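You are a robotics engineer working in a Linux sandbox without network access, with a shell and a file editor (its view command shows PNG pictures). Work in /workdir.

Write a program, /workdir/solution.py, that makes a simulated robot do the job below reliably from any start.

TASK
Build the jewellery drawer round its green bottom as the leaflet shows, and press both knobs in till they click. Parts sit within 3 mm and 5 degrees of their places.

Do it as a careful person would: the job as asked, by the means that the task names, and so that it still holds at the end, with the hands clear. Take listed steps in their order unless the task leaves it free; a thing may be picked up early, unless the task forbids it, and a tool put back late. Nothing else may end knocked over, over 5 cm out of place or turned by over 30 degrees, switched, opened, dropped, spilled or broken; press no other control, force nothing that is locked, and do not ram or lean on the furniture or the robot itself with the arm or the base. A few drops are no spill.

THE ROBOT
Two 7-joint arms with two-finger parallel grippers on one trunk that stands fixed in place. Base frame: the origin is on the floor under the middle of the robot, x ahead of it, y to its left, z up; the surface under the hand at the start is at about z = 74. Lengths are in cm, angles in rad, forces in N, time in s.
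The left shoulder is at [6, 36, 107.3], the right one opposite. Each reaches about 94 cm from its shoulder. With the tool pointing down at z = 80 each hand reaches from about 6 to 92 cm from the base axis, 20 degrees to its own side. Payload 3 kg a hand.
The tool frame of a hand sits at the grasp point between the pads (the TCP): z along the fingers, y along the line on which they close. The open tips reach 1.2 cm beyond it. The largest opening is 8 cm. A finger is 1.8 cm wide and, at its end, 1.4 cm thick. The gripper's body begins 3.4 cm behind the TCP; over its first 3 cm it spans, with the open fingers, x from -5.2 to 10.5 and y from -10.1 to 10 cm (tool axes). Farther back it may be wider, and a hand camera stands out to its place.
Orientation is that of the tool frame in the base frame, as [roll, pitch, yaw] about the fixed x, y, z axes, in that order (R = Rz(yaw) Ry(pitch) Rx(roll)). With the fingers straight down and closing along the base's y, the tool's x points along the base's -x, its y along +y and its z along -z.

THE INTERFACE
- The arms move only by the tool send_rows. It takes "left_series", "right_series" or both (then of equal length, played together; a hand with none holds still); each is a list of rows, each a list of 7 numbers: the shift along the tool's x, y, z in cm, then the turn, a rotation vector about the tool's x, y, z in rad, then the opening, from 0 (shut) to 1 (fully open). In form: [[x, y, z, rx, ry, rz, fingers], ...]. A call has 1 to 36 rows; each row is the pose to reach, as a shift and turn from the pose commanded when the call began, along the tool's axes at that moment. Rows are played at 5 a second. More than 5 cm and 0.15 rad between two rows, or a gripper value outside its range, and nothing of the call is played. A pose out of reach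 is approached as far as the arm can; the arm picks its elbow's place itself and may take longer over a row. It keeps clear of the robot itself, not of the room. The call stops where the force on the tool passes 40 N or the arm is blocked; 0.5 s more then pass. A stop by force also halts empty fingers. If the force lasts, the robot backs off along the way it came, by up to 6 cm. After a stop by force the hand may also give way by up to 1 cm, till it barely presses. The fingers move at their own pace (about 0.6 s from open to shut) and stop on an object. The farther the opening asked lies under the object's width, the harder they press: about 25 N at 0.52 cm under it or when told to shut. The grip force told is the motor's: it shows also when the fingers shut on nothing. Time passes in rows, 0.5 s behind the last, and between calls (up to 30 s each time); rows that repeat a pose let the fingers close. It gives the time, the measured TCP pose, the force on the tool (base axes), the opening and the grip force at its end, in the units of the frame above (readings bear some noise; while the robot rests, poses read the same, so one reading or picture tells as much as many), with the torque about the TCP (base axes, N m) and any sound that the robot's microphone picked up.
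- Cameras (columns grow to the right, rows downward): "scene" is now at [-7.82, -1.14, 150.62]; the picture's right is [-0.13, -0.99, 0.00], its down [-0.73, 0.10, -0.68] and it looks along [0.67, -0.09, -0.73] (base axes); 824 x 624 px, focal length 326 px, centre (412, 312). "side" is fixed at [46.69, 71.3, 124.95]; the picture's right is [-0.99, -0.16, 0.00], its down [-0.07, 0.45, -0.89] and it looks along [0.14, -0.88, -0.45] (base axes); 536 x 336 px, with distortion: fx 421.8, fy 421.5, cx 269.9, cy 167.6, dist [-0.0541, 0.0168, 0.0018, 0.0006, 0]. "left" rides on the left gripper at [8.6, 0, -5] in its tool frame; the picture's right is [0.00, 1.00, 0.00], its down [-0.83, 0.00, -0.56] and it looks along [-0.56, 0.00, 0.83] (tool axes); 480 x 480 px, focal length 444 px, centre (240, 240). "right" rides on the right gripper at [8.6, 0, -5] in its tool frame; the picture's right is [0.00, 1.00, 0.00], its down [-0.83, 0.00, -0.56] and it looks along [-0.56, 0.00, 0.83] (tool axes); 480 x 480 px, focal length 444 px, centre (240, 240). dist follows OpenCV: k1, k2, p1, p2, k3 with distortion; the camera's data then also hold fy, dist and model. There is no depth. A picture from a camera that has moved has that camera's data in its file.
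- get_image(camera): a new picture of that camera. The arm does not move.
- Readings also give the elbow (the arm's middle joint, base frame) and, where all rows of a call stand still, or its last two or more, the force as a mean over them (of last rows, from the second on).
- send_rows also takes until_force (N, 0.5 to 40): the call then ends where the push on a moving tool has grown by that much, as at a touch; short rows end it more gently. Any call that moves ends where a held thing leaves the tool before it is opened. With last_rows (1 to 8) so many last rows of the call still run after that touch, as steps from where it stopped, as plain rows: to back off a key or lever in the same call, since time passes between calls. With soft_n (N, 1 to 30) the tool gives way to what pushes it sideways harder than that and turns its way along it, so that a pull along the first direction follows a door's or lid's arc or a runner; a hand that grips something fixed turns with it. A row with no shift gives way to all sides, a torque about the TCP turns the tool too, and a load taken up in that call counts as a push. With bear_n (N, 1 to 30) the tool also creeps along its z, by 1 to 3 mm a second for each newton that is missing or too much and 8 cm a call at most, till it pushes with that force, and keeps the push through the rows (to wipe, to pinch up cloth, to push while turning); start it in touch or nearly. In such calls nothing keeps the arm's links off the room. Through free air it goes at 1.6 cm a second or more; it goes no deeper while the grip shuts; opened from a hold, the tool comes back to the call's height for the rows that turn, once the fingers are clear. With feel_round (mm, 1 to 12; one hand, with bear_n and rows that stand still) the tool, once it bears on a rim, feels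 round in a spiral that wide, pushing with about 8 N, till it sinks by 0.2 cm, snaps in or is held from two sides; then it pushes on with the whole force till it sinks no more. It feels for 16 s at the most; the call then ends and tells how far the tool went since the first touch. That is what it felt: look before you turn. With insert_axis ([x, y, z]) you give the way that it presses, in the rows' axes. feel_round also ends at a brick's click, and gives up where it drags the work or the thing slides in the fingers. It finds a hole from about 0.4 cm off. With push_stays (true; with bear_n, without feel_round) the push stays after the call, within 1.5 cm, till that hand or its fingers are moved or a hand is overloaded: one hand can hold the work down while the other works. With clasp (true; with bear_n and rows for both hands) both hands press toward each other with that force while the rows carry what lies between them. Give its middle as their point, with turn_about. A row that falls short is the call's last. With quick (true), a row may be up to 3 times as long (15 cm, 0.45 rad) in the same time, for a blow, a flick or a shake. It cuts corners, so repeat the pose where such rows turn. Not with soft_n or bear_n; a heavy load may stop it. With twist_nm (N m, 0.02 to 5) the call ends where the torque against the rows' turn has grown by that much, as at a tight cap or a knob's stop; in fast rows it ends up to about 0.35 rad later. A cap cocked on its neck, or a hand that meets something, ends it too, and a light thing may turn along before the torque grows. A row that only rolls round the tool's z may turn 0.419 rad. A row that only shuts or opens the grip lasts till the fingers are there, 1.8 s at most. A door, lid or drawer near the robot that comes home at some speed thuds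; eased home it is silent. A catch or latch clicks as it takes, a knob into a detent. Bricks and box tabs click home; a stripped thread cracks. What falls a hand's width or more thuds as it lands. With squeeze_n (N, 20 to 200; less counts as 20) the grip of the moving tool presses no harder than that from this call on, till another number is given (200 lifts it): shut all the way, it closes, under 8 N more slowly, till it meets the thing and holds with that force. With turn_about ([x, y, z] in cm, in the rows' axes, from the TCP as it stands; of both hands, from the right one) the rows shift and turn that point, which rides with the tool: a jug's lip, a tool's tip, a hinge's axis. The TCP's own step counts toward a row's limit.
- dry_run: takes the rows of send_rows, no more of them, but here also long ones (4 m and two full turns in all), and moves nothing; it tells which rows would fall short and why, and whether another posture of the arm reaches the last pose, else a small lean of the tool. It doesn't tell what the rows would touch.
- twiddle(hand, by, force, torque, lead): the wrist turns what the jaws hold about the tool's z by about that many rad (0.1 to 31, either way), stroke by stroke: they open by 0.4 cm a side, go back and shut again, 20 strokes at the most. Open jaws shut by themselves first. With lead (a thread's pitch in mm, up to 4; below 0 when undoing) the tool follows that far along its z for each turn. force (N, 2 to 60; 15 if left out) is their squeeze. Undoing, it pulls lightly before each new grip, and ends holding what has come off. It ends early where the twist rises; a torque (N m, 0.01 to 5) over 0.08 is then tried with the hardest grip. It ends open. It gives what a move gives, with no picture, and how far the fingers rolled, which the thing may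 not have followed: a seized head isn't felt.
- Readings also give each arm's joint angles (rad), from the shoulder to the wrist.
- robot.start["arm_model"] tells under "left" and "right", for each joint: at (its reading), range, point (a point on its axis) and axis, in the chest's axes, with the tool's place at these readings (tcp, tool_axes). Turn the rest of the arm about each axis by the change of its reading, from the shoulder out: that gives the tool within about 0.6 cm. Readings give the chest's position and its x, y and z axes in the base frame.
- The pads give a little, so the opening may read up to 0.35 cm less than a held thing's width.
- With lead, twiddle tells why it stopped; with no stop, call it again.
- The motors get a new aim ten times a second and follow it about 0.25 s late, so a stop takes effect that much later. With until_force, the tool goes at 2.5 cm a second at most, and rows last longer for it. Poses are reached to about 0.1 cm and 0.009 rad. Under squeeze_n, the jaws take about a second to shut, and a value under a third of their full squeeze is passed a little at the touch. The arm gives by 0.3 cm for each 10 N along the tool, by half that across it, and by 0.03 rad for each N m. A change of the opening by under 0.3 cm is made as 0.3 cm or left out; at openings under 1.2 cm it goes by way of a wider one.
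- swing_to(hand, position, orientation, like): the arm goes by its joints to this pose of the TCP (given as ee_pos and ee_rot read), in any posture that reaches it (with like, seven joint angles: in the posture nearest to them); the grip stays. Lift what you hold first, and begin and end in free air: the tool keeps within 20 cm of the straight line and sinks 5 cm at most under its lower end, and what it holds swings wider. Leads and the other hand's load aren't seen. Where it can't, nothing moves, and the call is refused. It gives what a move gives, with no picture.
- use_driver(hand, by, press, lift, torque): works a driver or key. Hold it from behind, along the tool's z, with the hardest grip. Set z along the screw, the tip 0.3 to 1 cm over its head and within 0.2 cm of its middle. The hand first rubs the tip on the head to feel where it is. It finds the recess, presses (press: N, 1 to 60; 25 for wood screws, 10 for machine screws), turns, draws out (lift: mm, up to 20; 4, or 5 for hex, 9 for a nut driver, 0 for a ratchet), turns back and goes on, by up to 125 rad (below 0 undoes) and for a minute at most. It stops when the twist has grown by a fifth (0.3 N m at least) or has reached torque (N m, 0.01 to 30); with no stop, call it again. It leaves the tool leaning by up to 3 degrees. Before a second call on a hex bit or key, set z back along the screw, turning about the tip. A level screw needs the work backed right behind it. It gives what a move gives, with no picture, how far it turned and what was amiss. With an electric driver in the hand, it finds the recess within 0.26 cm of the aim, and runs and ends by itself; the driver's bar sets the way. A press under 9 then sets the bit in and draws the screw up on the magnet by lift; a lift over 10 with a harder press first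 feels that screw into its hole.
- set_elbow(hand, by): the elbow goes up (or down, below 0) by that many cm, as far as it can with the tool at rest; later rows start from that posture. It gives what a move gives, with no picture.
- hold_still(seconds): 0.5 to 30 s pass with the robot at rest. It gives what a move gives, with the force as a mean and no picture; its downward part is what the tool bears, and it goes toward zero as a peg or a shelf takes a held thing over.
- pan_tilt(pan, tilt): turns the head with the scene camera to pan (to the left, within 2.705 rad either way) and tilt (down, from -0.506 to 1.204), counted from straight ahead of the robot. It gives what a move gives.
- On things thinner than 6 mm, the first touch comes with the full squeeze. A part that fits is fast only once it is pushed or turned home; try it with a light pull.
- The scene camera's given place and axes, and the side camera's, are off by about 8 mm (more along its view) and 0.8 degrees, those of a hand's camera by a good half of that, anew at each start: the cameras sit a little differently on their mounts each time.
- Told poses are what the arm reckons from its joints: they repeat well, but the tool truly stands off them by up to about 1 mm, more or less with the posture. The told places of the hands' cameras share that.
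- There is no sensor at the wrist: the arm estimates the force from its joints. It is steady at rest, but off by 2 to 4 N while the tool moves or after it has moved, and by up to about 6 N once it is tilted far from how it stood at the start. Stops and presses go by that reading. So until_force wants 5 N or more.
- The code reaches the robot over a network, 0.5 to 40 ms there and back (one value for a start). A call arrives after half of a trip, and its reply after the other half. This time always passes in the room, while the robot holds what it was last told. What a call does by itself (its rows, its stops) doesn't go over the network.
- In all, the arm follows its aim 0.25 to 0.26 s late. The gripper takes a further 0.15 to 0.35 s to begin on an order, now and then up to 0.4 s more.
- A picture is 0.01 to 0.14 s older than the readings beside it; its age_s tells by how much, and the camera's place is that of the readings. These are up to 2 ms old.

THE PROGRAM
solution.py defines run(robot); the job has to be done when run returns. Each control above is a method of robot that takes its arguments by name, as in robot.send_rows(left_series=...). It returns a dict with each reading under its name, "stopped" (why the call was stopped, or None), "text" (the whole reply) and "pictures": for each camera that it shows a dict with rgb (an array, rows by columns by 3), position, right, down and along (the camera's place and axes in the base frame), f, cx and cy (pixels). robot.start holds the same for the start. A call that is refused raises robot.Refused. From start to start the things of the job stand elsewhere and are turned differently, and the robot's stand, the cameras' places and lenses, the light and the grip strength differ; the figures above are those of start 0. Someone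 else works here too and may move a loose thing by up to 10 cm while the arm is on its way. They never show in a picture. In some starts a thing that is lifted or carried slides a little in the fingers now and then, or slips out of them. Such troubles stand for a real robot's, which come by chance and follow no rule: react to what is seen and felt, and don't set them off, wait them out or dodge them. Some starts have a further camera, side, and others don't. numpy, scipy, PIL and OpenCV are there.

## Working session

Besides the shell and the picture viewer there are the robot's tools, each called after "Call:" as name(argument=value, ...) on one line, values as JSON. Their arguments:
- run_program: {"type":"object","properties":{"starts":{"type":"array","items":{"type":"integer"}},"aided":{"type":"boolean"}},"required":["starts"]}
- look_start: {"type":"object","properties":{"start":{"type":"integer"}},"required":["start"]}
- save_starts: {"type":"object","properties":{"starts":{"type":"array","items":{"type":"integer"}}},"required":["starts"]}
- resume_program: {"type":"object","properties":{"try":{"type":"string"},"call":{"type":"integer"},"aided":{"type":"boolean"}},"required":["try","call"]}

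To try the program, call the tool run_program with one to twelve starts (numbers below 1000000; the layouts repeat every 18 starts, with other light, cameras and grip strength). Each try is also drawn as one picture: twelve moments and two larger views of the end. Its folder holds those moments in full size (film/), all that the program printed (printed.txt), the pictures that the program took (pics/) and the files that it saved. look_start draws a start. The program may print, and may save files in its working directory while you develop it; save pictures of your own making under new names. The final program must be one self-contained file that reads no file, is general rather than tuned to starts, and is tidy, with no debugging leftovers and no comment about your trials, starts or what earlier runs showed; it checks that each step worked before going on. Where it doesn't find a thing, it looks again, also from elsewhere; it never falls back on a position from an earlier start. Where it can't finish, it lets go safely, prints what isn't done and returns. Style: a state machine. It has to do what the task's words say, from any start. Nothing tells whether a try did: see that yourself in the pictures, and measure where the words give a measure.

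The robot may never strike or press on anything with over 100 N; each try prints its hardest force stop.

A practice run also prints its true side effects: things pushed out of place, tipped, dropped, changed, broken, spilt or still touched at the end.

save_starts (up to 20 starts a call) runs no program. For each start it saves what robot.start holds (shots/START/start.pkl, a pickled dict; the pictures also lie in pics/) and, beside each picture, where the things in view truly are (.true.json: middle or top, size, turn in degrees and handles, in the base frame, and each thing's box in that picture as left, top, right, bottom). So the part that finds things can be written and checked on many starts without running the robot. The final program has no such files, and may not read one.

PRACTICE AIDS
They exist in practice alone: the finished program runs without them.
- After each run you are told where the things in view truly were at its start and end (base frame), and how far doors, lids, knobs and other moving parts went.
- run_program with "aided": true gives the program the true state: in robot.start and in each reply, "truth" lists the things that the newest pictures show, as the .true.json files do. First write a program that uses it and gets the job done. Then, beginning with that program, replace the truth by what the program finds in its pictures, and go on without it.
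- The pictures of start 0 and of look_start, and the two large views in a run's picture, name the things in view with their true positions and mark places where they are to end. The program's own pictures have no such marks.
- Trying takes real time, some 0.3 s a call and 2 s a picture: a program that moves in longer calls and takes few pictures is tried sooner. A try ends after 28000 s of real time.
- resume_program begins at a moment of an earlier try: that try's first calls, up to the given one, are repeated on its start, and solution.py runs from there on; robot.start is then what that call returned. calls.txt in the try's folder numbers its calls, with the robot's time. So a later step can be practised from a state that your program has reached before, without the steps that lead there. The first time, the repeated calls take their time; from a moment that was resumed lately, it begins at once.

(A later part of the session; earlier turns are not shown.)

```bash
cd /workdir && cat dev/p2*.py
```

```text
# ----------------------------------------------------------------------------------------- vision

HUES = np.array([[1, -1, 0], [0, -1, 1], [1 / 3] * 3], np.float32).T


def likeness(hues, low, high):
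    """How well hues keep within their ranges, from 0 to 1."""
    beyond = np.maximum(np.maximum(low - hues, hues - high), 0) / np.float32([0.05, 0.03, 0.08])
    return np.exp(-0.5 * (beyond * beyond).sum(-1))


def sample(image, pixels):
    """The image's values at an array of pixel positions."""
    flat = np.asarray(pixels, np.float32).reshape(-1, 2)
    padded = np.vstack([flat, np.zeros((-len(flat) % 1024, 2), np.float32)]).reshape(-1, 1024, 2)
    values = cv2.remap(image, padded, None, cv2.INTER_LINEAR, borderMode=cv2.BORDER_REPLICATE)
    return values.reshape(-1, *image.shape[2:])[:len(flat)].reshape(*pixels.shape[:-1], *image.shape[2:])


class View:
    """A picture of a hand camera, with the place that it was taken from."""

    def __init__(self, picture, arm):
        self.arm, self.tool, self.told = arm, arm.pose, told_pose(picture)
        self.rgb = np.ascontiguousarray(picture["rgb"], np.uint8)
        self.focal = picture["f"]
        self.centre = np.array([picture["cx"], picture["cy"]]) - 0.5
        self.fingers = Thing("fingers", arm.pose, Shape(make_fingers(arm.gap)))
        self.load = self.fingers

    @property
    def camera(self):
        return self.told @ self.arm.correction

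    def smooth(self):
        return cv2.GaussianBlur(self.rgb.astype(np.float32), (0, 0), 0.7)

    def project(self, points):
        """Pixel positions and depths of points."""
        local = carry(inverse(self.camera), points)
        depth = np.maximum(local[..., 2], 1e-3)
        return self.centre + self.focal * local[..., :2] / depth[..., None], depth

    def shows(self, pixels, margin=3):
        return ((pixels > margin) & (pixels < np.array(self.rgb.shape[1::-1]) - 1 - margin)).all(-1)

    def clear(self):
        """Mask of the pixels that the fingers leave free."""
        mask = np.ones(self.rgb.shape[:2], np.uint8)
        for solid in self.fingers.shape.solids:
            pixels = self.project(carry(self.tool, solid.corners))[0]
            cv2.fillConvexPoly(mask, cv2.convexHull(pixels.astype(np.int32)), 0)
        return cv2.erode(mask, np.ones((25, 25), np.uint8))

    def hues(self):
        """Redness, blueness and brightness of each pixel, as logarithms relative to the mat."""
        colours = np.log(self.smooth + 4)
        red, green, blue = colours.transpose(2, 0, 1)
        mat = (green - red > 0.14) & (blue - red > 0.14) & (green - blue < 0.12) & (self.clear > 0)
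        if mat.sum() > 8000:
            self.arm.mat = np.median(colours[mat], axis=0)
        return (colours - self.arm.mat.astype(np.float32)) @ HUES

    def likeness(self, colour):
        """How well each pixel fits a colour."""
        low, high = np.array(COLOURS[colour], np.float32).T
        return np.maximum(likeness(self.hues, low, high), (self.smooth[..., 1] > 238) & (high[2] > 1))

    def outline(self, things, scene):
        """The edge points of things that show here: rows of point, tangent, tints and a silhouette flag."""
        eye = self.camera[:3, 3]
        found = []
        for thing in things:
            edges = thing.shape.edges @ thing.pose[:3, :3].T
            point, tangent, first, second, bevel1, bevel2 = edges.transpose(1, 0, 2)
            point = point + thing.pose[:3, 3]
            sight = unit(eye - point)
            front1, front2 = (first * sight).sum(1), (second * sight).sum(1)
            rim = (front1 > 0) != (front2 > 0)
            crease = (front1 > 0) & (front2 > 0) & ((first * second).sum(1) < 0.8)
            share = np.where(rim, (front1 > 0) == (front1 + front2 > 0), 0.5)[:, None]
            inset = point - share * bevel1 - (1 - share) * bevel2
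            keep = (rim | crease) & self.shows(self.project(point)[0]) & (abs((tangent * sight).sum(1)) < 0.97)
            tangent = tangent * np.copysign(1, (np.cross(sight, tangent) * (first + second)).sum(1))[:, None]
            found.append(np.c_[point, inset, tangent, thing.shape.tints, rim][keep])
        found = np.vstack(found)
        for other in {*things, *scene, self.fingers, self.load}:
            back = inverse(other.pose)
            found = found[~other.shape.hides(carry(back, found[:, :3]), carry(back, eye))]
        return found[:, 3:]

    def motion(self, trace):
        """Where edge points show, the way across their edges, and how their shifts move them that way."""
        pixels, depth = self.project(trace[:, :3])
        across = unit(self.project(trace[:, :3] + 0.01 * trace[:, 3:6])[0] - pixels)[:, ::-1] * [1, -1]
        local = np.c_[across, -(across * (pixels - self.centre)).sum(1) / self.focal]
        return pixels, across, (local * (self.focal / depth)[:, None]) @ self.camera[:3, :3].T

    def profiles(self, trace, radius):
        """From -radius to radius pixels across edge points: slope, contrast and how well the colour suits."""
        pixels, across, _ = self.motion(trace)
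        grid = (pixels[:, None, None] + across[:, None, None] * np.arange(-radius - 3, radius + 4)[:, None, None]
                + (across[:, ::-1] * [1, -1])[:, None, None] * np.array([-2.0, 0.0, 2.0])[:, None])
        colours = sample(self.smooth, grid).mean(2)
        slope = norm(colours[:, 4:-2] - colours[:, 2:-4])
        suits = likeness(sample(self.hues, grid).mean(2), trace[:, None, 6:9], trace[:, None, 9:12])
        suits = np.maximum(suits, (colours.max(2) > 245) & (trace[:, 11:12] > 1))
        suits = np.minimum(suits[:, :-6], np.maximum(suits[:, 6:], trace[:, 12:]))
        return slope, slope / (20 + norm(colours[:, 3:-3])), 0.2 + 0.8 * suits


def freedom(shifts, turns, axes=np.eye(4)):
    """The spread of a pose as six twists: two loose shifts and a loose turn, then the tight ones.

    shifts and turns are standard deviations along and about the x, y and z of the given axes.
    """
    twists = np.kron(np.eye(2), axes[:3, :3]) * np.r_[shifts, turns]
    by_shift, by_turn = np.argsort(shifts)[::-1], 3 + np.argsort(turns)[::-1]
    return twists[:, [*by_shift[:2], by_turn[0], by_shift[2], *by_turn[1:]]]


def resting(place, yaw, height=0.06):
    """The freedom of a thing that stands on a level surface."""
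    return freedom((place, place, min(height, 0.9 * place)), (1e-5, 1e-5, yaw))


class Fit:
    """Moves a rigid group of things till its edges lie on those in the views.

    support is the share of the edges that are seen where they should be; weakest is that share
    among the edges that pin down the least certain of the loose shifts.
    """

    CONTRAST = 0.05

    def __init__(self, things, views, spread, scene=()):
        self.things, self.views, self.spread, self.scene = things, views, spread, scene
        self.start = [thing.pose for thing in things]
        self.centre = np.mean([thing.middle for thing in things], axis=0)
        self.support = self.weakest = 0.0
        self.set(np.zeros(6))
        if self.count >= 12:
            self.set(self.search())
            for width in (2.5, 1.6, 1.2, 1.0):
                self.set(self.refine(width), trace=False)

    def set(self, amounts, trace=True):
        before = self.things[0].pose
        self.amounts, self.step = amounts, self.spread @ amounts
        for thing, start in zip(self.things, self.start):
            thing.pose = nudged(start, self.step, self.centre)
        if trace:
            traces = [(view, view.outline(self.things, self.scene)) for view in self.views]
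            self.traces = [pair for pair in traces if len(pair[1])]
            self.count = sum(len(trace) for _, trace in traces)
        else:
            step = self.things[0].pose @ inverse(before)
            for _, trace in self.traces:
                trace[:, :3], trace[:, 3:6] = carry(step, trace[:, :3]), trace[:, 3:6] @ step[:3, :3].T

    def gradient(self, view, trace):
        """How many pixels each edge point moves for each freedom, and for each cm across its edge."""
        motion = view.motion(trace)[2]
        return np.c_[motion, np.cross(trace[:, :3] - self.centre - self.step[:3], motion)] @ self.spread, norm(motion)

    def search(self):
        """Tries a grid over the three loose freedoms."""
        traces = [(view, trace[::max(1, self.count // 500)]) for view, trace in self.traces]
        slopes = np.vstack([self.gradient(view, trace)[0][:, :3] for view, trace in traces])
        ranges = 2.5 * np.percentile(abs(slopes), 95, axis=0)
        steps = np.clip(np.ceil(ranges / 1.5), 1, 9).astype(int)
        radius = int(min(2.5 * abs(slopes).sum(1).max() + 4, 120))
        _, contrast, suits = np.hstack([view.profiles(trace, radius) for view, trace in traces])
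        peaks = suits * (contrast >= ndimage.maximum_filter1d(contrast, 3)) * contrast / (contrast + 2 * self.CONTRAST)
        blur = max(1.2, 0.5 * (ranges / steps).max())
        reach = np.arange(-int(2.5 * blur), int(2.5 * blur) + 1)
        merit = np.max([np.roll(peaks, k, 1) * np.exp(-0.5 * (k / blur) ** 2) for k in reach], axis=0)
        grid = np.array(list(itertools.product(*[np.linspace(-2.5, 2.5, 2 * n + 1) for n in steps])))
        columns = np.clip(np.rint(grid @ slopes.T).astype(int) + radius, 0, 2 * radius)
        scores = merit[np.arange(len(merit)), columns].mean(1) - 0.002 * (grid ** 2).sum(1)
        return np.r_[grid[scores.argmax()], 0, 0, 0]

    def refine(self, width):
        """One robust least-squares step on the edges that lie within some widths."""
        if not self.traces:
            return self.amounts
        gradient, pixels = map(np.concatenate, zip(*[self.gradient(view, trace) for view, trace in self.traces]))
        slope, contrast, suits = np.hstack([view.profiles(trace, 10) for view, trace in self.traces])
        scale = np.minimum(width * np.maximum(pixels / 30, 1.0), 4.0)
        peak = (slope[:, 1:-1] >= slope[:, :-2]) & (slope[:, 1:-1] > slope[:, 2:])
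        nearness = np.exp(-0.5 * (np.arange(-9, 10) / scale[:, None]) ** 2)
        rows, best = np.arange(len(slope)), 1 + (peak * np.sqrt(contrast * suits)[:, 1:-1] * nearness).argmax(1)
        before, top, after = (slope[rows, best + k] for k in (-1, 0, 1))
        offset = best - 10 + np.clip(0.5 * (after - before) / np.maximum(2 * top - before - after, 1e-6), -1, 1)
        strength = contrast[rows, best] ** 2 / (contrast[rows, best] ** 2 + self.CONTRAST ** 2)
        hit = suits[rows, best] * strength * np.exp(-0.5 * (offset / scale) ** 2)
        weighted = gradient.T * hit / (6 * (0.4 ** 2 + (0.012 * pixels) ** 2))
        shifts = gradient[:, :2] / pixels[:, None] / norm(self.spread[:, :2].T)
        self.support = hit.mean()
        self.weakest = eigvalsh(shifts.T * hit @ shifts, shifts.T @ shifts + 0.2 * np.eye(2))[0]
        return self.amounts + np.linalg.solve(np.eye(6) + weighted @ gradient, weighted @ offset - self.amounts)

    def ground(self):
        """Puts the things back at the height that they are known to have."""
        for thing in self.things:
            thing.pose = shift(z=-self.step[2]) @ thing.pose
        return self

    def undo(self):
        for thing, start in zip(self.things, self.start):
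            thing.pose = start


def refit(thing, views, scene, reach, lengthwise=0.0):
    """Measures a thing that lies within about the reach of its pose, or some more along its length."""
    size = thing.shape.size
    length = thing.pose[:3, size.argmax()]
    axes, turn = spin(Z, np.arctan2(length[1], length[0])), min(2.5 * reach / size.max(), 0.2)
    along = max(reach, lengthwise * norm(length[:2]))
    if thing.steady:
        return Fit([thing], views, freedom((along, reach, min(0.09, 0.9 * reach)), (1e-5, 1e-5, turn), axes), scene).ground()
    roll, less = min(1.5 * reach / np.median(size), 0.2), 0.3 * reach
    for shifts, turns in (((along, reach, less), (0.3 * roll, 0.3 * turn, turn)),
                          ((0.9 * less, less, reach), (roll, 0.3 * turn, 0.3 * turn)),
                          ((less, 0.9 * less, reach), (0.3 * turn, turn, 0.3 * turn)),
                          ((less, less, 0.9 * less), (0.3 * roll, 0.3 * turn, 0.3 * turn))):
        fit = Fit([thing], views, freedom(shifts, turns, axes), scene)
    return fit


def calibrate(arm, views):
    """Finds how the camera truly sits on the hand, from features that the views share."""
    sift, matcher = cv2.SIFT_create(nfeatures=900, contrastThreshold=0.015), cv2.BFMatcher()
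    features = []
    for view in views:
        spots, marks = sift.detectAndCompute(cv2.cvtColor(view.rgb, cv2.COLOR_RGB2GRAY), view.clear)
        pixels = np.array([spot.pt for spot in spots]).reshape(-1, 2) - 0.25
        features.append((np.c_[(pixels - view.centre) / view.focal, np.ones(len(spots))], marks))
    pairs = []
    for i, j in itertools.combinations(range(len(views)), 2):
        if min(len(features[i][0]), len(features[j][0])) > 2:
            pairs += [(i, j, *features[i][0][best.queryIdx], *features[j][0][best.trainIdx])
                      for best, next_best in matcher.knnMatch(features[i][1], features[j][1], k=2)
                      if best.distance < 0.72 * next_best.distance]
    if len(pairs) < 60:
        raise Trouble(f"the {arm.name} camera shows too little to be calibrated")
    pairs = np.array(pairs)
    first, second = pairs[:, :2].astype(int).T
    told = np.array([view.told for view in views])

    def misses(values, scale):
        cameras = told @ pose_of(values[:3], values[3:] / 50)
        ray1 = np.einsum("nij,nj->ni", cameras[first, :3, :3], pairs[:, 2:5])
        ray2 = np.einsum("nij,nj->ni", cameras[second, :3, :3], pairs[:, 5:8])
        base = unit(cameras[first, :3, 3] - cameras[second, :3, 3])
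        plane1, plane2 = np.cross(base, ray1), np.cross(base, ray2)
        miss = views[0].focal * (plane1 * ray2).sum(1) / np.hypot(norm(plane1), norm(plane2))
        return np.r_[miss / np.hypot(miss, scale), 0.3 * values]

    values = np.zeros(6)
    for scale in (10, 4, 1.5, 0.8):
        values = least_squares(misses, values, args=(scale,)).x
    arm.correction = pose_of(values[:3], values[3:] / 50)


class Finder:
    """Looks for things in a set of views, by their colour seen from above and then by their edges."""

    CORNER, CELL, CELLS = np.array([22.0, -62.0]), 0.25, (360, 496)

    def __init__(self, views, mat=None):
        self.views, self.layers, self.likenesses = views, {}, {}
        self.mat = self.find_mat() if mat is None else mat

    def layer(self, colour, height):
        """A map of how much a level plane shows a colour, averaged over the views."""
        height = round(height * 3) / 3
        if (colour, height) not in self.layers:
            cells = np.indices(self.CELLS).transpose(1, 2, 0) * self.CELL + self.CORNER
            points = np.dstack([cells, np.full(self.CELLS, height)]).astype(np.float32)
            if colour not in self.likenesses:
                self.likenesses = {colour: [np.dstack([view.likeness(colour) * view.clear, view.clear])
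                                            for view in self.views]}
            total = np.zeros((*self.CELLS, 2), np.float32)
            for view, likeness in zip(self.views, self.likenesses[colour]):
                pixels = view.project(points)[0].astype(np.float32)
                steepness = unit(view.camera[:3, 3] - points)[..., 2:]
                total += cv2.remap(likeness, pixels, None, cv2.INTER_LINEAR) * steepness ** 4
            self.layers[colour, height] = total[..., 0] / np.maximum(total[..., 1], 0.05)
        return self.layers[colour, height]

    def find_mat(self):
        """The outline of the work mat, as a flat solid."""
        labels, count = ndimage.label(ndimage.binary_opening(self.layer("mat", TABLE) > 0.6, iterations=3))
        if not count:
            raise Trouble("the work mat is not in sight")
        cells = np.argwhere(labels == 1 + np.bincount(labels.ravel())[1:].argmax())
        outline = cv2.boxPoints(cv2.minAreaRect(np.float32(cells * self.CELL + self.CORNER)))
        return loft((outline, 0), (outline, 2 * TABLE))

    def guesses(self, shape, stance, scene, count):
        """The best poses by colour alone, with their scores; the stance tells the way up and the height."""
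        tops, rings, centre = top_view(shape, stance)
        level = np.median(tops[:, 2])
        pitch = 1 if np.ptp(tops[:, :2], axis=0).min() < 3 else 2
        seeds = cv2.blur(self.layer(shape.colour, level), (3, 3)) > 0.25
        cells = np.argwhere(seeds[::pitch, ::pitch]) * pitch
        places = np.c_[cells * self.CELL + self.CORNER, np.full(len(cells), level - 0.15)]
        free = self.mat.distance(places) < (3.5 if shape.size.max() < 30 else -10)
        for thing in scene:
            free &= thing.distance(places) > 0
        cells, places = cells[free], places[free]
        yaws = np.arange(0, 2 * np.pi, np.clip(0.3 / norm(tops[:, :2]).max(), 0.025, 0.3))
        scores = np.zeros((len(yaws), len(cells)), np.float32)
        for points, weight in ((tops, 1 / len(tops)), (rings, -1 / len(rings))):
            for x, y, z in points:
                layer = np.pad(self.layer(shape.colour, z), 100)
                offsets = complex(x, y) * np.exp(1j * yaws) / self.CELL + (100 + 100j)
                flat = np.rint(offsets.real).astype(int) * layer.shape[1] + np.rint(offsets.imag).astype(int)
                scores += weight * layer.ravel()[flat[:, None] + cells @ [layer.shape[1], 1]]
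        best, guesses = scores.max(0), []
        while len(guesses) < count and best.max(initial=0) > 0.15:
            k = best.argmax()
            pose = shift(*places[k, :2]) @ spin(Z, yaws[scores[:, k].argmax()]) @ shift(*-centre) @ stance
            guesses.append((best[k], pose))
            best[shape.distance(carry(inverse(pose), places)) < 0.6] = 0
        return guesses

    def find(self, kinds, stance, scene):
        """The best match for any of the kinds, which share one outline, and how sure it is."""
        best, merit = None, 0
        for score, pose in self.guesses(SHAPES[kinds[0]], stance, scene, 3):
            if score > merit:
                under = [*carry(pose, SHAPES[kinds[0]].middle)[:2], TABLE + 0.25]
                if any(other.kind == "bottom" and other.distance(under) < 0 for other in scene):
                    pose = shift(z=0.5) @ pose
                thing, support = best_turn(kinds, pose, self.views, scene)
                if score * support > merit and all(thing.overlap(other) < 0.3 for other in scene):
                    best, merit = thing, score * support
        return best, merit

    def sightings(self, kind, scene):
        """Poses at which a kind's colour shows, in any stance and also on top of things; the best first."""
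        shape, found = SHAPES[kind], []
        for stance, height in itertools.product(stances(kind), (0, 1.3, 3, 5)):
            found += [(score, pose) for score, pose in self.guesses(shape, shift(z=height) @ stance, scene, 3)
                      if surface(carry(pose, shape.skin), scene).max() > TABLE + height - 0.9]
        return [pose for _, pose in sorted(found, key=lambda pair: -pair[0])]

    def match(self, kind, poses, scene):
        """The best match from any of the poses, resting flat or leaning, and its edges' support."""
        shape, matches = SHAPES[kind], [(None, 0.0)]
        for pose in poses:
            rest = settled(shape, pose, scene)
            floor = surface(carry(pose, [shape.centroid]), scene)[0]
            flat = shift(z=floor - carry(pose, shape.corners)[:, 2].min()) @ pose
            matches.append(best_turn([kind], flat, self.views, scene, floor < TABLE + 0.6))
            if max(apart(rest, flat)) > 0.1:
                matches.append(best_turn([kind], rest, self.views, scene, False))
        return max(matches, key=lambda pair: pair[1] - 0.05 * bool(pair[0] and not pair[0].steady))


def top_view(shape, stance):
    """Points on a shape's coloured top and in a ring round it, about their centre; that centre."""
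    solids = [solid.moved(stance) for solid in shape.painted]
    corners = np.vstack([solid.corners[:, :2] for solid in solids])
    low, high = corners.min(0), corners.max(0)
    grid = np.mgrid[low[0] - 1:high[0] + 1:0.11, low[1] - 1:high[1] + 1:0.11].reshape(2, -1).T
    spans = [solid.span(np.c_[grid, np.zeros(len(grid))], Z) for solid in solids]
    heights = np.max([np.where(leave > enter, leave, 0) for enter, leave in spans], axis=0)
    tops = np.c_[grid, heights][heights > 0]
    gaps, nearest = cKDTree(tops[:, :2]).query(grid, distance_upper_bound=0.7)
    around = (gaps > 0.3) & (gaps < 0.7)
    centre, chooser, chosen = (low + high) / 2, np.random.default_rng(0), []
    rings = np.c_[grid[around], tops[nearest[around], 2]]
    for points in (tops, rings[shape.distance(carry(inverse(stance), rings)) > 0]):
        points = points - [*centre, 0]
        odds = 0.1 + (norm(points[:, :2]) / norm(points[:, :2]).max()) ** 8
        chosen.append(chooser.choice(points, 70, p=odds / odds.sum()))
    return *chosen, centre


def best_turn(kinds, pose, views, scene, steady=True):
    """Fits the kinds at the turns that look alike; gives the best thing and its edges' support."""
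    upright = pose[2, 2] > 0.8
    turns = 9 if kinds[0] == ("pull" if upright else "knob") else 1 if upright and kinds[0] in LIKE_TURNED else 2
    fits = []
    for kind, k in itertools.product(kinds, range(turns)):
        shape = SHAPES[kind]
        normal = pose[:3, np.abs(pose[2, :3]).argmax()]
        axis = Z if steady else normal * np.sign(normal[2])
        start = nudged(pose, np.r_[0, 0, 0, 2 * np.pi * k / turns * axis], carry(pose, shape.middle))
        fits.append(refit(Thing(kind, start, steady=steady), views, scene, 0.2 if steady else 0.3, shape.size.max() / 40))
    best = max(fits, key=lambda fit: fit.support)
    return best.things[0], best.support
```

```bash
cd /workdir && cat dev/p3*.py
```

```text
# ------------------------------------------------------------------------------------------- arms

class Load:
    """A thing in the fingers. pose is its pose in the tool frame; seen is the same as pictures have it."""

    def __init__(self, thing, grip, origin, view, scene):
        self.thing, self.grip, self.origin, self.width = thing, grip, origin, view.arm.gap
        self.size = thing.shape.size.max()
        off = inverse(view.tool) @ thing.pose @ grip.tool
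        thing.pose = view.tool @ pose_of(off[:3, 3] * [1, 0, 1], turn_of(off) * Y) @ inverse(grip.tool)
        fit = Fit([thing], [view], freedom((0.08, 0.04, 0.05), (0.002, 0.003, 0.002), view.tool), scene)
        if thing.steady and grip.square:
            fit.ground()
        self.pose = self.first = self.seen = inverse(view.tool) @ thing.pose
        for _ in range(2):
            self.seen, fit = self.measure(view, scene, self.seen, 0.08, 0.08, 0.1 / self.size)
        self.support = fit.support

    def measure(self, view, scene, start, sideways, down, swing):
        """Fits the thing with the freedom that it has between the pads."""
        probe = Thing(self.thing.kind, view.tool @ start)
        spread = freedom((sideways, 0.015, down), (0.002, swing, 0.002), view.tool)
        fit = Fit([probe], [view], spread, [other for other in scene if other is not self.thing])
        return inverse(view.tool) @ probe.pose, fit

    def watch(self, view, scene):
        """Follows the thing if it has slid or swung in the fingers; tells whether it has."""
        still = self.measure(view, scene, self.seen, 0.02, 0.02, 0.003)[1]
        options = [self.measure(view, scene, self.seen, *spread)
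                   for spread in ((0.1, 0.3, 0.15 / self.size), (0.15, 0.15, 0.06), (0.4, 0.4, 0.05))]
        if max(fit.support for _, fit in options) < 0.6 * self.support:
            options += [self.measure(view, scene, spin(Y, swing) @ self.seen, 0.25, 0.25, 0.05)
                        for swing in (-0.6, -0.4, -0.2, 0.2, 0.4, 0.6)]
        seen, fit = max(options, key=lambda option: option[1].support)
        gain = fit.support - still.support
        if gain < 0.12 and (gain < 0 or fit.weakest - still.weakest < 0.22):
            return False
        slide = norm(carry(seen, self.thing.shape.corners) - carry(self.seen, self.thing.shape.corners)).max()
        print(f"the {self.thing.kind} has moved {slide:.2f} cm in the fingers")
        self.pose, self.seen = seen @ inverse(self.seen) @ self.pose, seen
        return True


class Arm:
    """One arm with its gripper and its camera."""

    FLANGE, WRIST_OFFSET, SPAN = 20.68, 8.8, 71.9
    ROLL_RANGE = 2.65

    def __init__(self, robot, name):
        self.robot, self.name = robot, name
        self.side = 1 if name == "left" else -1
        self.shoulder = np.array([6.0, 36.0 * self.side, 107.3])
        self.rest = shift(52, 50 * self.side, 106) @ DOWN
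        self.clicks, self.load = 0, None
        self.read(robot.start)
        self.aim, self.opening = self.pose, min(self.gap, 8.0)
        self.mount = inverse(self.pose) @ told_pose(robot.start["pictures"][name])
        self.correction = np.eye(4)
        self.mat = np.log([87, 116, 117])

    def read(self, reply):
        turn = Rotation.from_euler("xyz", reply[self.name + "_ee_rot"]).as_rotvec()
        self.pose = pose_of(reply[self.name + "_ee_pos"], turn)
        self.gap = reply[self.name + "_finger_gap"]
        self.stop = reply.get("stopped")
        self.clicks += bool(re.search("heard:.*(snap|click)", reply.get("text", "")))

    def look(self):
        return View(self.robot.get_image(camera=self.name)["pictures"][self.name], self)

    def hand(self):
        """The hand as an obstacle."""
        return Thing("hand", self.pose, Shape(make_fingers(self.gap) + PALM + WRIST))

    def aiming(self, target, distance, yaw=0.0, slant=0.0):
        """The tool pose at which the camera looks at a point, slanting ahead from straight down."""
        camera = (pose_of(target) @ spin(Z, yaw) @ spin(Y, np.pi - slant) @ spin(Z, np.pi / 2)
                  @ shift(z=-distance))
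        return camera @ inverse(self.mount)

    def bearings(self, pose):
        """The tool's turn about the vertical, unwound to suit the wrist; its lean; the wrist's roll."""
        rotation = Rotation.from_matrix((pose @ DOWN)[:3, :3])
        _, _, z, w = rotation.as_quat()
        wrist = carry(pose, [0, 0, -self.FLANGE]) - self.shoulder
        middle = np.arctan2(wrist[1], wrist[0]) - self.side * np.pi / 4
        roll = wrap(2 * np.arctan2(z, w) - middle)
        lean = (Rotation.from_rotvec(-(middle + roll) * Z) * rotation).as_rotvec()
        return middle + roll, lean, roll

    def slack(self, pose):
        """How far within the arm's reach a pose lies; below zero it is out of reach."""
        wrist = carry(inverse(pose), self.shoulder) + [0, 0, self.FLANGE]
        stretch = np.hypot(norm(wrist[:2]) - self.WRIST_OFFSET, wrist[2])
        roll = self.bearings(pose)[2]
        return min(self.SPAN - 1.2 - stretch, stretch - 26, 20 * (self.ROLL_RANGE - abs(roll)))

    def between(self, start, goal, stride=4.0, turn=0.12):
        """Evenly spaced poses after start up to goal."""
        (yaw0, lean0, _), (yaw1, lean1, _) = self.bearings(start), self.bearings(goal)
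        if apart(start, goal)[1] < 0.3:
            yaw1 = yaw0 + wrap(yaw1 - yaw0)
        way = goal[:3, 3] - start[:3, 3]
        angle = np.hypot(yaw1 - yaw0, norm(lean1 - lean0))
        count = int(np.ceil(max(norm(way) / stride, angle / turn, 1) - 1e-6))
        return [pose_of(start[:3, 3] + t * way, (yaw0 + t * (yaw1 - yaw0)) * Z)
                @ pose_of(turn=lean0 + t * (lean1 - lean0)) @ DOWN
                for t in np.arange(1, count + 1) / count]

    def rows(self, poses):
        """The rows that lead through poses, with the turns kept continuous past half a turn."""
        rows, last = [], np.zeros(3)
        for step in inverse(self.aim) @ poses:
            turn = turn_of(step)
            last = min(turn, turn - 2 * np.pi * unit(turn), key=lambda option: norm(option - last))
            rows.append([*step[:3, 3], *last, self.opening / 8])
        return {self.name + "_series": np.array(rows).tolist()}

    def reaches(self, other, *goals):
        """Whether the robot's dry run gets to the goals in turn, once the other arm is out of the way."""
        away = [other.aim] if other.load else other.between(other.aim, other.rest, 25, 0.6)
        poses, keys = [self.aim] * len(away), set()
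        for goal in goals:
            poses += self.between(poses[-1], goal, 25, 0.6)
            keys.add(len(poses))
        try:
            reply = self.robot.dry_run(**self.rows(poses), **other.rows(away + away[-1:] * (len(poses) - len(away))))
        except self.robot.Refused:
            return True
        short = re.search(self.name + r" hand would fall short: row ([\d, ]+)", reply["text"])
        return not short or not keys & set(map(int, re.findall(r"\d+", short[1])))

    def play(self, poses, **options):
        """Runs through the poses; tells whether the arm got to the last without a stop."""
        for first in range(0, len(poses), 36):
            chunk = poses[first:first + 36]
            reply = self.robot.send_rows(**self.rows(chunk), **options)
            self.read(reply)
            short = "out of reach" in reply["text"]
            self.aim = self.pose if self.stop or short else chunk[-1]
            if self.load and self.gap < 0.5 * self.load.width:
                load, self.load = self.load, None
                load.thing.pose = self.pose @ load.pose
                raise Lost(load.thing, "has slipped out of the fingers")
            distance, angle = apart(self.pose, chunk[-1])
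            if self.stop or (short and (distance > 0.3 or angle > 0.03)):
                return False
        return True

    def move(self, *goals, stride=4.0, dwell=1, **options):
        poses, start = [], self.aim
        for goal in goals:
            poses += self.between(start, goal, stride, min(0.12, 0.05 * stride + 0.01))
            start = goal
        return self.play(poses + [start] * dwell, **options)

    def go(self, *goals, **options):
        """A move through free air, which must not be cut short."""
        if not self.move(*goals, **options):
            raise Trouble(f"the {self.name} arm did not get there: {self.stop or 'out of reach'}")

    def feel(self, goal, force=7, stride=0.2):
        """A slow move that ends at a touch; tells whether there was one."""
        return not self.move(goal, stride=stride, until_force=force)

    def trim(self):
        """Lets the next move make up for half of the present error, other than in height."""
        error = self.pose @ inverse(self.aim)
        step = np.r_[(self.pose[:3, 3] - self.aim[:3, 3]) * [1, 1, 0], turn_of(error)]
        self.aim = nudged(self.aim, 0.55 * step, self.aim[:3, 3])

    def settle(self, goal, points, within=0.045):
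        """Goes to a pose and corrects till the points (tool frame) are level with their places."""
        self.go(goal, stride=0.6)
        for _ in range(4):
            if norm((carry(self.pose, points) - carry(goal, points))[:, :2]).max() < within:
                break
            self.trim()
            self.go(goal)

    def grip(self, opening, **options):
        self.load, self.opening = None, float(np.clip(opening, 0, 8))
        self.play([self.aim] * 6, **options)


def told_pose(picture):
    axes = np.array([picture["right"], picture["down"], picture["along"]]).T
    return pose_of(picture["position"], Rotation.from_matrix(axes).as_rotvec())
```

```bash
cd /workdir && cat dev/p4*.py
```

```text
# ------------------------------------------------------------------------------------ the leaflet

@dataclass
class Step:
    """One part's place in the drawer: u runs along the face, v from front to back.

    mates name the parts that guide it, each with a point (u, v) and the ways in which it guides.
    entry is the height over its seat at which the part first meets another, release the height at
    which the fingers have to let go, dodge a shift that keeps it off a wall on the way in, and
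    outward the way that takes it off the bottom's rim. hold picks one of the kind's grips.
    """
    name: str
    kind: str
    place: tuple
    mates: list
    entry: float
    release: float = 0.0
    dodge: tuple = (0, 0)
    hold: int = 0
    outward: tuple = (0, 0)


def leaflet_steps():
    sides = (("left", -1), ("right", 1))

    def walls(u, v, left, right, front, back):
        return ([(name, u, v + d, "u") for name in (left, right) for d in (-2, 2)]
                + [(name, u + d, v, "v") for name in (front, back) for d in (-2, 2)])

    mates = [("bottom", u, -6, "uv") for u in (-9, 9)]
    steps = [Step("face", "face", (0, -6.7, 0), mates, 1.0, dodge=(0, -0.25), outward=(0, -1))]
    for (name, s), guide in zip(sides, ("face", "left side")):
        mates = [("face", 9.8 * s, -6.3, "uv"), (guide, 9.8 * s, 6.4, "u"), ("bottom", 9.8 * s, 6.4, "u")]
        steps.append(Step(f"{name} side", f"{name} side", (9.8 * s, 0.7, 0), mates, 5.0,
                          dodge=(0, 0.12), outward=(s, 0)))
    mates = [(f"{name} side", 9.6 * s, 6.4, "uv") for name, s in sides]
    steps.append(Step("end", "end", (0, 6.4, 0), mates, 5.0, outward=(0, 1)))
    mates = [(f"{name} side", 9.5 * s, 0, "uv") for name, s in sides]
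    steps.append(Step("long divider", "long divider", (0, 0, 0.5), mates, 4.5))
    for name, s in sides:
        mates = [("face", 3.2 * s, -6, "uv"), ("end", 3.2 * s, 6, "uv"), ("long divider", 3.2 * s, 0, "u")]
        steps.append(Step(f"{name} divider", "short divider", (3.2 * s, 0, 0.5), mates, 4.5))
    for name, v, front, back, release, dodge, hold in (
            ("back roll", -1.25, "long divider", "long divider", 1.35, (0.2, 0), 0),
            ("middle roll", -3.1, "back roll", "face", 1.55, (0.2, 0), 0),
            ("front roll", -4.95, "face", "face", 2.45, (0.2, 0.2), 1)):
        mates = walls(-6.4, v, "left side", "left divider", front, back)
        steps.append(Step(name, "roll", (-6.4, v, 0.5), mates, 4.5, release, dodge, hold))
    mates = walls(6.4, -3.1, "right divider", "right side", "face", "long divider")
    steps.append(Step("pillow", "pillow", (6.4, -3.1, 0.5), mates, 4.5, 0.9, (-0.2, 0.2)))
    for name, s, wall in (("front", -1, "face"), ("back", 1, "end")):
        mates = walls(0, 3.1 * s, "left divider", "right divider", wall, "long divider")
        steps.append(Step(f"{name} cover", "cover", (0, 3.1 * s, 2.4), mates, 2.6, 0.38, (0, -0.2 * s)))
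    for name, s in (("front", -1), ("back", 1)):
        mates = [(f"{name} cover", u, 3.1 * s, "uv") for u in (-2, 2)]
        steps.append(Step(f"{name} knob", "knob", (0, 3.1 * s, 2.8), mates, 0.6))
    for name, s in sides:
        mates = [("face", 5.8 * s + d, -7.3, "uv") for d in (-2, 2)]
        steps.append(Step(f"{name} pull", "pull", (5.8 * s, -8.0, 0.8), mates, 4.2, 1.2, (0, -0.1)))
    return steps


STEPS = leaflet_steps()
PLACES = {"bottom": np.eye(4), **{step.name: shift(*step.place) for step in STEPS}}

KIT = [  # what looks alike, how many there are, how it rests
    (["leaflet"], 1, STANDING), (["bottom"], 1, STANDING), (["face"], 1, STANDING), (["end"], 1, RACKED),
    (["left side", "right side"], 2, RACKED), (["long divider"], 1, RACKED), (["short divider"], 2, RACKED),
    (["pillow"], 1, STANDING), (["roll"], 3, STANDING), (["cover"], 2, STANDING), (["stand"], 1, STANDING),
    (["pull"], 2, STANDING), (["knob"], 2, LYING)]
RACKS = [(["end"], 1.5), (["long divider"], 1.1), (["left side", "right side", "short divider"], 1.2)]
DRAWER = Shape([box(10.3, (-6, 8), (0, 5)), box(11.3, (-7.5, -5.9), (0, 5)), box(6.6, (-9, -7), (0, 5))])
DRAWER_POINTS = wire(DRAWER.solids, 0.7)


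def rack_under(things, height):
    """The rack in which some things stand side by side."""
    frame = level(things[0].pose)
    frame[2, 3] = TABLE
    corners = carry(inverse(frame), np.vstack([thing.corners for thing in things]))
    (x0, y0, _), (x1, y1, _) = corners.min(0) - 0.9, corners.max(0) + 0.9
    return Thing("rack", frame, Shape([box((x0, x1), (y0, y1), (0, height))]))


def drawer_frame(name, thing, near):
    """The drawer's frame as one built-in part has it, of the like ones the nearest to a given frame."""
    count = LIKE_TURNED.get(thing.kind, 1)
    turn = yaw_of(near) - yaw_of(thing.pose)
    turn = turn if thing.kind == "knob" else np.rint(turn * count / (2 * np.pi)) * 2 * np.pi / count
    return level(thing.pose @ spin(Z, turn)) @ inverse(PLACES[name])


def guided_pose(step, built):
    """The pose at which a part best meets its mates as they now stand."""
    frame = built["bottom"].pose
    rows, offsets = list(0.01 * np.eye(3)), [0.0] * 3
    for name, u, v, ways in step.mates:
        moved = carry(inverse(frame) @ drawer_frame(name, built[name], frame), [u, v, 0]) - [u, v, 0]
        for axis, row in enumerate(([1, 0, -v], [0, 1, u])):
            if "uv"[axis] in ways:
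                rows.append(row)
                offsets.append(moved[axis])
    du, dv, turn = np.linalg.lstsq(np.array(rows), np.array(offsets), rcond=None)[0]
    return level(frame) @ shift(du, dv) @ spin(Z, turn) @ PLACES[step.name]


# ------------------------------------------------------------------------------------------ grips

LEANS = (0, -0.15, 0.15, -0.3, 0.3, -0.45, 0.45, 0.6)
ALONG_X, ALONG_Y = -np.pi / 2, 0.0
HOLDS = {  # where the fingertips go, the way they close, the width between them
    "face": [((0, 0, 3.2), ALONG_Y, 1.6)],
    "left side": [((0, -2.0, 3.2), ALONG_X, 1.0)],
    "right side": [((0, -2.0, 3.2), ALONG_X, 1.0)],
    "end": [((0, 0, 3.2), ALONG_Y, 1.0)],
    "long divider": [((0, 0, 1.15), ALONG_Y, 0.6)],
    "short divider": [((0, 1.6, 1.15), ALONG_X, 0.6)],
    "roll": [((0, 0, 1.35), ALONG_Y, 1.8), ((0, 0, 2.2), ALONG_X, 5.7)],
    "pillow": [((0, 0, 2.3), ALONG_X, 2.6)],
    "cover": [((0, 0, 0.5), ALONG_X, 6.6)],
    "knob": [((0, 0, 0.95), ALONG_Y, 1.3)],
    "pull": [((0, 0, 3.15), ALONG_Y, 2.0)],
}
PAD = np.mgrid[-0.7:0.71:0.14, 0:1, -0.5:1.11:0.1].reshape(3, -1).T


@dataclass(eq=False)
class Grip:
    """The tool's pose in a thing's frame, and the landing at which the thing can be let go on the table.

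    Fingers that come with a skew turn the thing as they shut; leeway is how much of that it will follow.
    """
    tool: np.ndarray
    width: float
    cost: float = 0.0
    leeway: float = 0.0
    skew: np.ndarray = None
    landing: np.ndarray = None
    opening: float = 8.0

    @property
    def square(self):
        return self.skew is None

    def on(self, thing):
        """The tool's pose as the fingers begin to shut."""
        return thing.pose @ (self.tool if self.square else self.tool @ self.skew)


def upright_grips(kind, hold):
    """The grips with which a part goes into the drawer: from above, straight or leaning."""
    tips, across, width = HOLDS[kind][hold]
    count = LIKE_TURNED.get(kind, 1)
    turns = [(2 * np.pi * k / count, 0) for k in range(count)] + [(0, np.pi)] * (count == 1)
    for (turn, flip), lean in itertools.product(turns, LEANS):
        tool = (spin(Z, turn) @ pose_of(tips + 0.6 * abs(np.sin(lean)) * Z) @ spin(Z, across + flip)
                @ spin(Y, lean) @ DOWN @ shift(z=-1.2))
        tail_hidden = kind.endswith("side") and tool[1, 0] > 0
        yield Grip(tool, width, 4 * abs(lean) + 1.5 * tail_hidden)


def knob_grips(leans):
    """Grips across the head of a lying knob; a lean above zero lifts the camera's side."""
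    for lean in leans:
        tool = spin(Z, 0.0 if lean >= 0 else np.pi) @ spin(Y, lean) @ DOWN
        tips = carry(tool, [(x, 0, z) for x in (-1, 1) for x, z in ((0.65 * x, 1.15), (0.9 * x, 0.85))])
        tool = shift(-0.825 - tips[:, 0].min(), 0, TABLE + 0.13 - tips[:, 2].min()) @ tool
        yield Grip(inverse(LYING) @ tool, 1.3)


def pinch(shape, tool):
    """The grip that the pads get on a shape near a tool pose, or None if they would not hold it."""
    enter, leave = np.array([solid.span(carry(tool, PAD), tool[:3, 1]) for solid in shape.solids]).transpose(1, 0, 2)
    near, far = np.where(leave > enter, enter, np.inf).min(0), np.where(leave > enter, leave, -np.inf).max(0)
    touching = np.sum((near < near.min() + 0.1) & (far > far.max() - 0.1))
    if touching < 8 or not 0.4 < far.max() - near.min() < 7:
        return None
    return Grip(tool @ shift(y=(far.max() + near.min()) / 2), far.max() - near.min(), 20 / touching)


def square_grips(thing):
    """Grips from above across a thing's axes, however it lies: deep or shallow, straight or leaning."""
    shape, up = thing.shape, thing.pose[2, :3]
    axes = [unit(np.cross(up, Z)), Z] if thing.kind == "knob" and abs(up[2]) < 0.9 else [X, Y, Z]
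    for across in (sign * axis for axis in axes for sign in (1, -1) if abs(axis @ up) < 0.7):
        down = unit((up @ across) * across - up)
        frame = pose_of(shape.centroid)
        frame[:3, :3] = np.c_[np.cross(across, down), across, down]
        corners = carry(inverse(frame), shape.corners)
        half, top, foot = abs(corners[:, 0]).max(), corners[:, 2].min(), corners[:, 2].max()
        offsets = np.r_[0, half - 1, 1 - half] if half > 1.7 else [0]
        offsets = np.r_[offsets, [x for x in (-7, -4.6, -2.5, 2.5, 4.6, 7) if abs(x) < half - 1.5]]
        deep = min(foot - 0.15, top + 2.0)
        depths = [deep, top + 0.8] if deep > top + 1.3 else [deep]
        for x, depth, lean in itertools.product(offsets, depths, (0, -0.25, 0.25, -0.5, 0.5, -0.7, 0.7, -0.82, 0.82)):
            grip = pinch(shape, frame @ shift(x, 0, depth - 0.6 * abs(np.sin(lean))) @ spin(Y, lean) @ shift(z=-1.2))
            if grip:
                yield replace(grip, cost=grip.cost + 3 * abs(lean) + 0.3 * abs(x) + (depth < deep),
                              leeway=np.arctan2(half - abs(x) - 0.4, grip.width / 2) * (shape.size.max() < 10))


def with_skews(thing, grips):
    """The grips, and such as meet the thing turned or tipped a little against them."""
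    for grip in grips:
        tool = thing.pose @ grip.tool
        turns = [turn for turn in (-0.5, -0.25, 0.25, 0.5) if abs(turn) < grip.leeway]
        slope = np.arcsin(tool[2, 1])
        tips = {-0.2, -0.1, 0, 0.1, 0.2} if abs(slope) < 0.1 else {0, slope / 2, slope}
        for turn, tip in itertools.product([0] + turns, tips):
            step = np.r_[abs(tip) * grip.width / 2 * Z, turn * Z + tip * unit(tool[:3, 0] * [1, 1, 0])]
            skew = inverse(tool) @ nudged(tool, step, carry(tool, [0, 0, 1.2])) if turn or tip else None
            yield replace(grip, cost=grip.cost + 16 * abs(turn) + 25 * abs(tip), skew=skew)


def free_opening(thing, grip, scene):
    """The best opening with which the hand gets to a grip and up again, or None."""
    tool = grip.on(thing)
    way = [tool, tool @ shift(z=-2), tool @ shift(z=-4.5), tool @ shift(z=-9), shift(z=2.5) @ tool]
    for margin in (0.7, 0.45, 0.27) if grip.square else (1.2, 0.7):
        opening = min(grip.width + 2 * margin, 8)
        if (all(hand_room(pose, opening, scene) >= 0 for pose in way)
                and hand_room(tool, opening - 0.3, [thing]) >= 0):
            return opening
    return None


# --------------------------------------------------------------------------------------- planning

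@dataclass
class Seat:
    """Where a carried thing goes. If it has anchors, they are looked at again on the way there.

    rests is how the thing turns once it is let go; an offer is a place in the air, for the other hand.
    """
    locate: callable
    anchors: list = ()
    entry: float = 2.0
    release: float = 0.0
    dodge: tuple = (0, 0, 0)
    step: Step = None
    rests: np.ndarray = field(default_factory=lambda: np.eye(4))
    cost: float = 0.0
    offer: bool = False


@dataclass
class Move:
    thing: Thing
    arm: Arm
    grip: Grip
    seat: Seat
    attempt: int = 0
    views: list = None


def plan_moves(thing, grips, seats, arms, scene):
    """The ways to take a thing to one of the seats, the best first; the first arm is preferred."""
    places = [(seat, shift(z=seat.release) @ seat.locate()) for seat in seats]
    options = []
    for arm, grip in itertools.product(arms, list(grips)):
        pick = grip.on(thing)
        first = min(arm.slack(pick), arm.slack(pick @ shift(z=-9)))
        cost = grip.cost + 0.15 * max(3 - first, 0) + 0.2 * (arm is not arms[0]) + failure_cost(thing, arm, grip)
        for seat, place in places if first > 0 else ():
            second = arm.slack(place @ grip.tool)
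            if second > 0:
                swing = abs(arm.bearings(pick)[0] - arm.bearings(place @ grip.tool)[0])
                options.append((cost + seat.cost + 0.2 * max(4 - second, 0) + 0.1 * swing, arm, grip, seat, place))
    openings = {}
    for _, arm, grip, seat, place in sorted(options, key=lambda option: option[0]):
        if grip not in openings:
            openings[grip] = grip.opening if arm.load else free_opening(thing, grip, scene)
        if openings[grip] and all(hand_room(shift(z=up) @ place @ grip.tool, grip.width, scene) >= -0.12
                                  for up in (0, 2)):
            yield Move(thing, arm, replace(grip, opening=openings[grip]), seat)


def usable(thing, grips, arms, scene):
    """The best few of the grips that are in reach and have room."""
    grips = sorted(grips, key=lambda grip: grip.cost + min(failure_cost(thing, arm, grip) for arm in arms))
    near = (grip for grip in grips
            if any(min(arm.slack(grip.on(thing)), arm.slack(grip.on(thing) @ shift(z=-9))) > 0 for arm in arms))
    return itertools.islice((grip for grip in near if arms[0].load or free_opening(thing, grip, scene)), 6)


def failure_cost(thing, arm, grip):
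    """What speaks against a grip because ones like it have failed."""
    return sum(1 + (arm is other) for other, failed in thing.failures
               if np.dot(apart(grip.tool, failed.tool), (1, 2)) < 0.8)


def landing(shape, grip, stance):
    """The least askew pose on the table at which the hand has room and from which a shape falls into a stance."""
    axis = np.cross((stance @ grip.tool)[:3, 2], -Z)
    limit = 0.7 * tipping(shape, stance, unit(np.cross(axis, Z))) if norm(axis) > 0.1 else 0.0
    for askew in np.arange(0, min(limit, 0.55) + 1e-6, 0.06):
        pose = on_table(shape, spin(unit(axis), askew) @ stance)
        if hand_room(pose @ grip.tool, grip.width + 0.5, []) >= -0.03:
            return pose
    return None


def free_spots(near, mat, scene, arms):
    """Spots on the mat with room round them and in easy reach, each with a cost; the best first."""
    spots = np.mgrid[36:84:3.0, -48:48:3.0, TABLE:TABLE + 1].reshape(3, -1).T
    spare = np.min([thing.distance(spots + 0.3 * Z) for thing in scene], axis=0)
    nearest = np.min([norm(spots[:, :2] - arm.shoulder[:2]) for arm in arms], axis=0)
    costs = 0.15 * norm(spots - near) - np.minimum(spare, 8) + 0.5 * np.maximum(abs(nearest - 54) - 10, 0)
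    costs[(mat.distance(spots) > -3.5) | (spare < 3)] = np.inf
    return [(costs[k], spots[k]) for k in costs.argsort()[:40] if costs[k] < np.inf]


def swept(start, goal):
    """Points along the rim of the bottom on its way from one pose to another."""
    turn, way = wrap(yaw_of(goal) - yaw_of(start)), goal[:3, 3] - start[:3, 3]
    skin = SHAPES["bottom"].skin
    return np.vstack([carry(nudged(start, t * np.r_[way, turn * Z], start[:3, 3]), skin[::2])
                      for t in np.linspace(0, 1, 3 + int(norm(way) / 3 + abs(turn) * 5))])


def off_site(pose, site):
    """How far the points of the bottom lie from their places at a site, as a mean."""
    return np.hypot(norm(site[:2, 3] - pose[:2, 3]), GYRATION * wrap(yaw_of(site) - yaw_of(pose)))


def in_the_way(things, start, site):
    """The things that lie on the bottom, on its way to a site or too near to the drawer there."""
    way, drawer, bottom = swept(start, site), Thing("drawer", site, DRAWER), Thing("bottom", shift(z=0.4) @ start)
    found = []
    for thing in things:
        margin = 2.4 if thing.corners[:, 2].max() > TABLE + 3 else 0.8
        if ((off_site(start, site) > 0.7 and room(way, [thing]) < 0.5) or room(thing.skin, [bottom]) < 0
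                or (thing.kind != "face" and room(thing.skin, [drawer]) < margin)):
            found.append(thing)
    return found


def plan_site(bottom, loose, fixed, arms):
    """Where to build: near the bottom, in reach of both hands, with room for them all round."""
    leaflet = next(thing for thing in fixed if thing.kind == "leaflet")
    start = bottom.pose
    askew = wrap(-np.pi / 2 - yaw_of(start))
    turns = {0.0, askew, *np.linspace(0, askew, 1 + int(abs(askew) / 0.2))}
    hands = [shift(0, 6.4, 4.4) @ DOWN] + [shift(u, -1, 4.4) @ spin(Z, np.pi / 2) @ DOWN for u in (-9.8, 9.8)]
    options = []
    for dx, dy, turn in itertools.product(np.arange(-18, 11), np.arange(-18, 22), turns):
        site = nudged(start, np.r_[dx, dy, 0, turn * Z], start[:3, 3])
        cost = (np.hypot(dx, dy) + 8 * abs(turn)) * 0.3 + 1.5 * bool(dx or dy or turn)
        cost += 12 * max(abs(askew - turn) - 0.3, 0)
        for arm in arms:
            far = norm(carry(site, [(u, v, 0) for u in (-8, 8) for v in (-3, 2)])[:, :2] - arm.shoulder[:2]).max()
            cost += 0.4 * max(far - 76, 0) + 0.8 * max(far - 80, 0)
        options.append((cost, site))
    best, least, snug = None, np.inf, min(room(bottom.skin, fixed), 0.3) - 0.05
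    for cost, site in sorted(options, key=lambda option: option[0]):
        if cost > least:
            break
        if (room(carry(site, DRAWER_POINTS), fixed) > 1.2 and room(swept(start, site), fixed) > snug
                and min(hand_room(site @ hand, 2, [leaflet]) for hand in hands) > 1.2):
            cost += sum(6 if thing.kind == "face" else 2.5 for thing in in_the_way(loose, start, site))
            if cost < least:
                best, least = site, cost
    if best is None:
        raise Trouble("there is no room to build the drawer")
    return best


def plan_strokes(bottom, site, scene):
    """Strokes that draw the bottom toward a site, the best first: a point on it, its way, the new pose."""
    options = []
    for u, v, most in itertools.product((-7, 0, 7), (-3.5, 0, 3.5), (1, 2, 4, 10)):
        spot, pose = np.array([u, v, 0.5]), bottom.pose
        way = (carry(site, spot) - carry(pose, spot)) * [1, 1, 0]
        way = unit(way) * min(norm(way), most)
        for _ in range(4):
            lever = pose[:3, :2] @ spot[:2]
            turn = np.cross(lever, way / 4) / (lever @ lever + GYRATION ** 2)
            pose = nudged(pose, np.r_[way / 4, turn], carry(pose, spot))
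        if apart(pose, bottom.pose)[1] < 0.35:
            options.append((off_site(pose, site), carry(bottom.pose, spot), way, pose))
    snug = min(room(bottom.skin, scene), 0.3) - 0.05
    for rest, point, way, pose in sorted(options, key=lambda option: option[0]):
        if rest < off_site(bottom.pose, site) - 0.05 and room(swept(bottom.pose, pose), scene) > snug:
            yield point, way, pose


def plan_touch(points, opening, way, heading, arms, scene):
    """An arm and a tool pose that put the fingertips on one of the points and take them some way on, or None."""
    options = []
    for arm, point, turn, lean in itertools.product(arms, points, np.arange(12) * np.pi / 6, (0, -0.2, -0.4, 0.3)):
        tool = pose_of(point + 0.65 * abs(lean) * Z) @ spin(Z, heading + turn) @ spin(Y, lean) @ DOWN @ shift(z=-1.2)
        if min(arm.slack(tool), arm.slack(pose_of(way) @ tool)) > 0.5:
            swing = abs(arm.bearings(tool)[0] - arm.bearings(arm.aim)[0])
            options.append((0.2 * swing + 8 * abs(lean) + 3 * norm(point - points[0]) + (arm is not arms[0]), arm, tool))
    for _, arm, tool in sorted(options, key=lambda option: option[0]):
        if all(hand_room(pose_of(np.multiply(way, t) + 0.2 * Z) @ tool, opening, scene) >= 0 for t in (0, 0.5, 1)):
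            return arm, tool
    return None


def plan_route(arm, goal, opening, scene):
    """Waypoints to a goal: up, over everything and down."""
    start, hang = arm.aim, 3.0
    if arm.load:
        load = carry(arm.load.pose, arm.load.thing.shape.skin)
        hang = max(1.5, *(pose[2, 3] - carry(pose, load)[:, 2].min() for pose in (start, goal)))
    best, most = None, -np.inf
    for extra, back in ((0, 0), (0, 6), (5, 0), (5, 12), (14, 8), (24, 0)):
        height = TABLE + 6.8 + hang + extra
        ends = [shift(z=max(height - pose[2, 3], 0)) @ pose for pose in (start, goal)]
        route = [ends[0], *[shift(x=-back) @ end for end in ends if back], ends[1], goal]
        poses = [pose for a, b in zip(route[:-2], route[1:-1]) for pose in arm.between(a, b, 3, 0.2)]
        spare = min(min(hand_room(pose, opening, scene), arm.slack(pose) + 1.8,
                        room(carry(pose, load), scene) if arm.load else 4) for pose in poses)
        if spare > most:
            best, most = route, spare
        if spare > 0.8:
            break
    if most < -0.3:
        raise Trouble(f"the {arm.name} hand finds no free way")
    return best


def vantages(arm, other, target, distance, scene):
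    """Poses from which the hand's camera sees a point steeply from above, well apart from each other."""
    heading = arm.bearings(arm.aim)[0]
    options, eyes = [], []
    for turn, slant in itertools.product(np.arange(-5, 6) * np.pi / 6, (0.05, 0.2, 0.35, 0.5, 0.65, 0.8)):
        pose = arm.aiming(target, distance, heading + turn, slant)
        if arm.slack(pose) > 1:
            options.append((slant + 0.2 * abs(arm.bearings(pose)[0] - heading), pose))
    for _, pose in sorted(options, key=lambda option: option[0]):
        eye = (pose @ arm.mount)[:2, 3]
        if (all(abs(eye - earlier).min() > 0.2 * distance for earlier in eyes)
                and hand_room(pose, 8, scene) > 1.5 and arm.reaches(other, pose)):
            eyes.append(eye)
            yield pose
```

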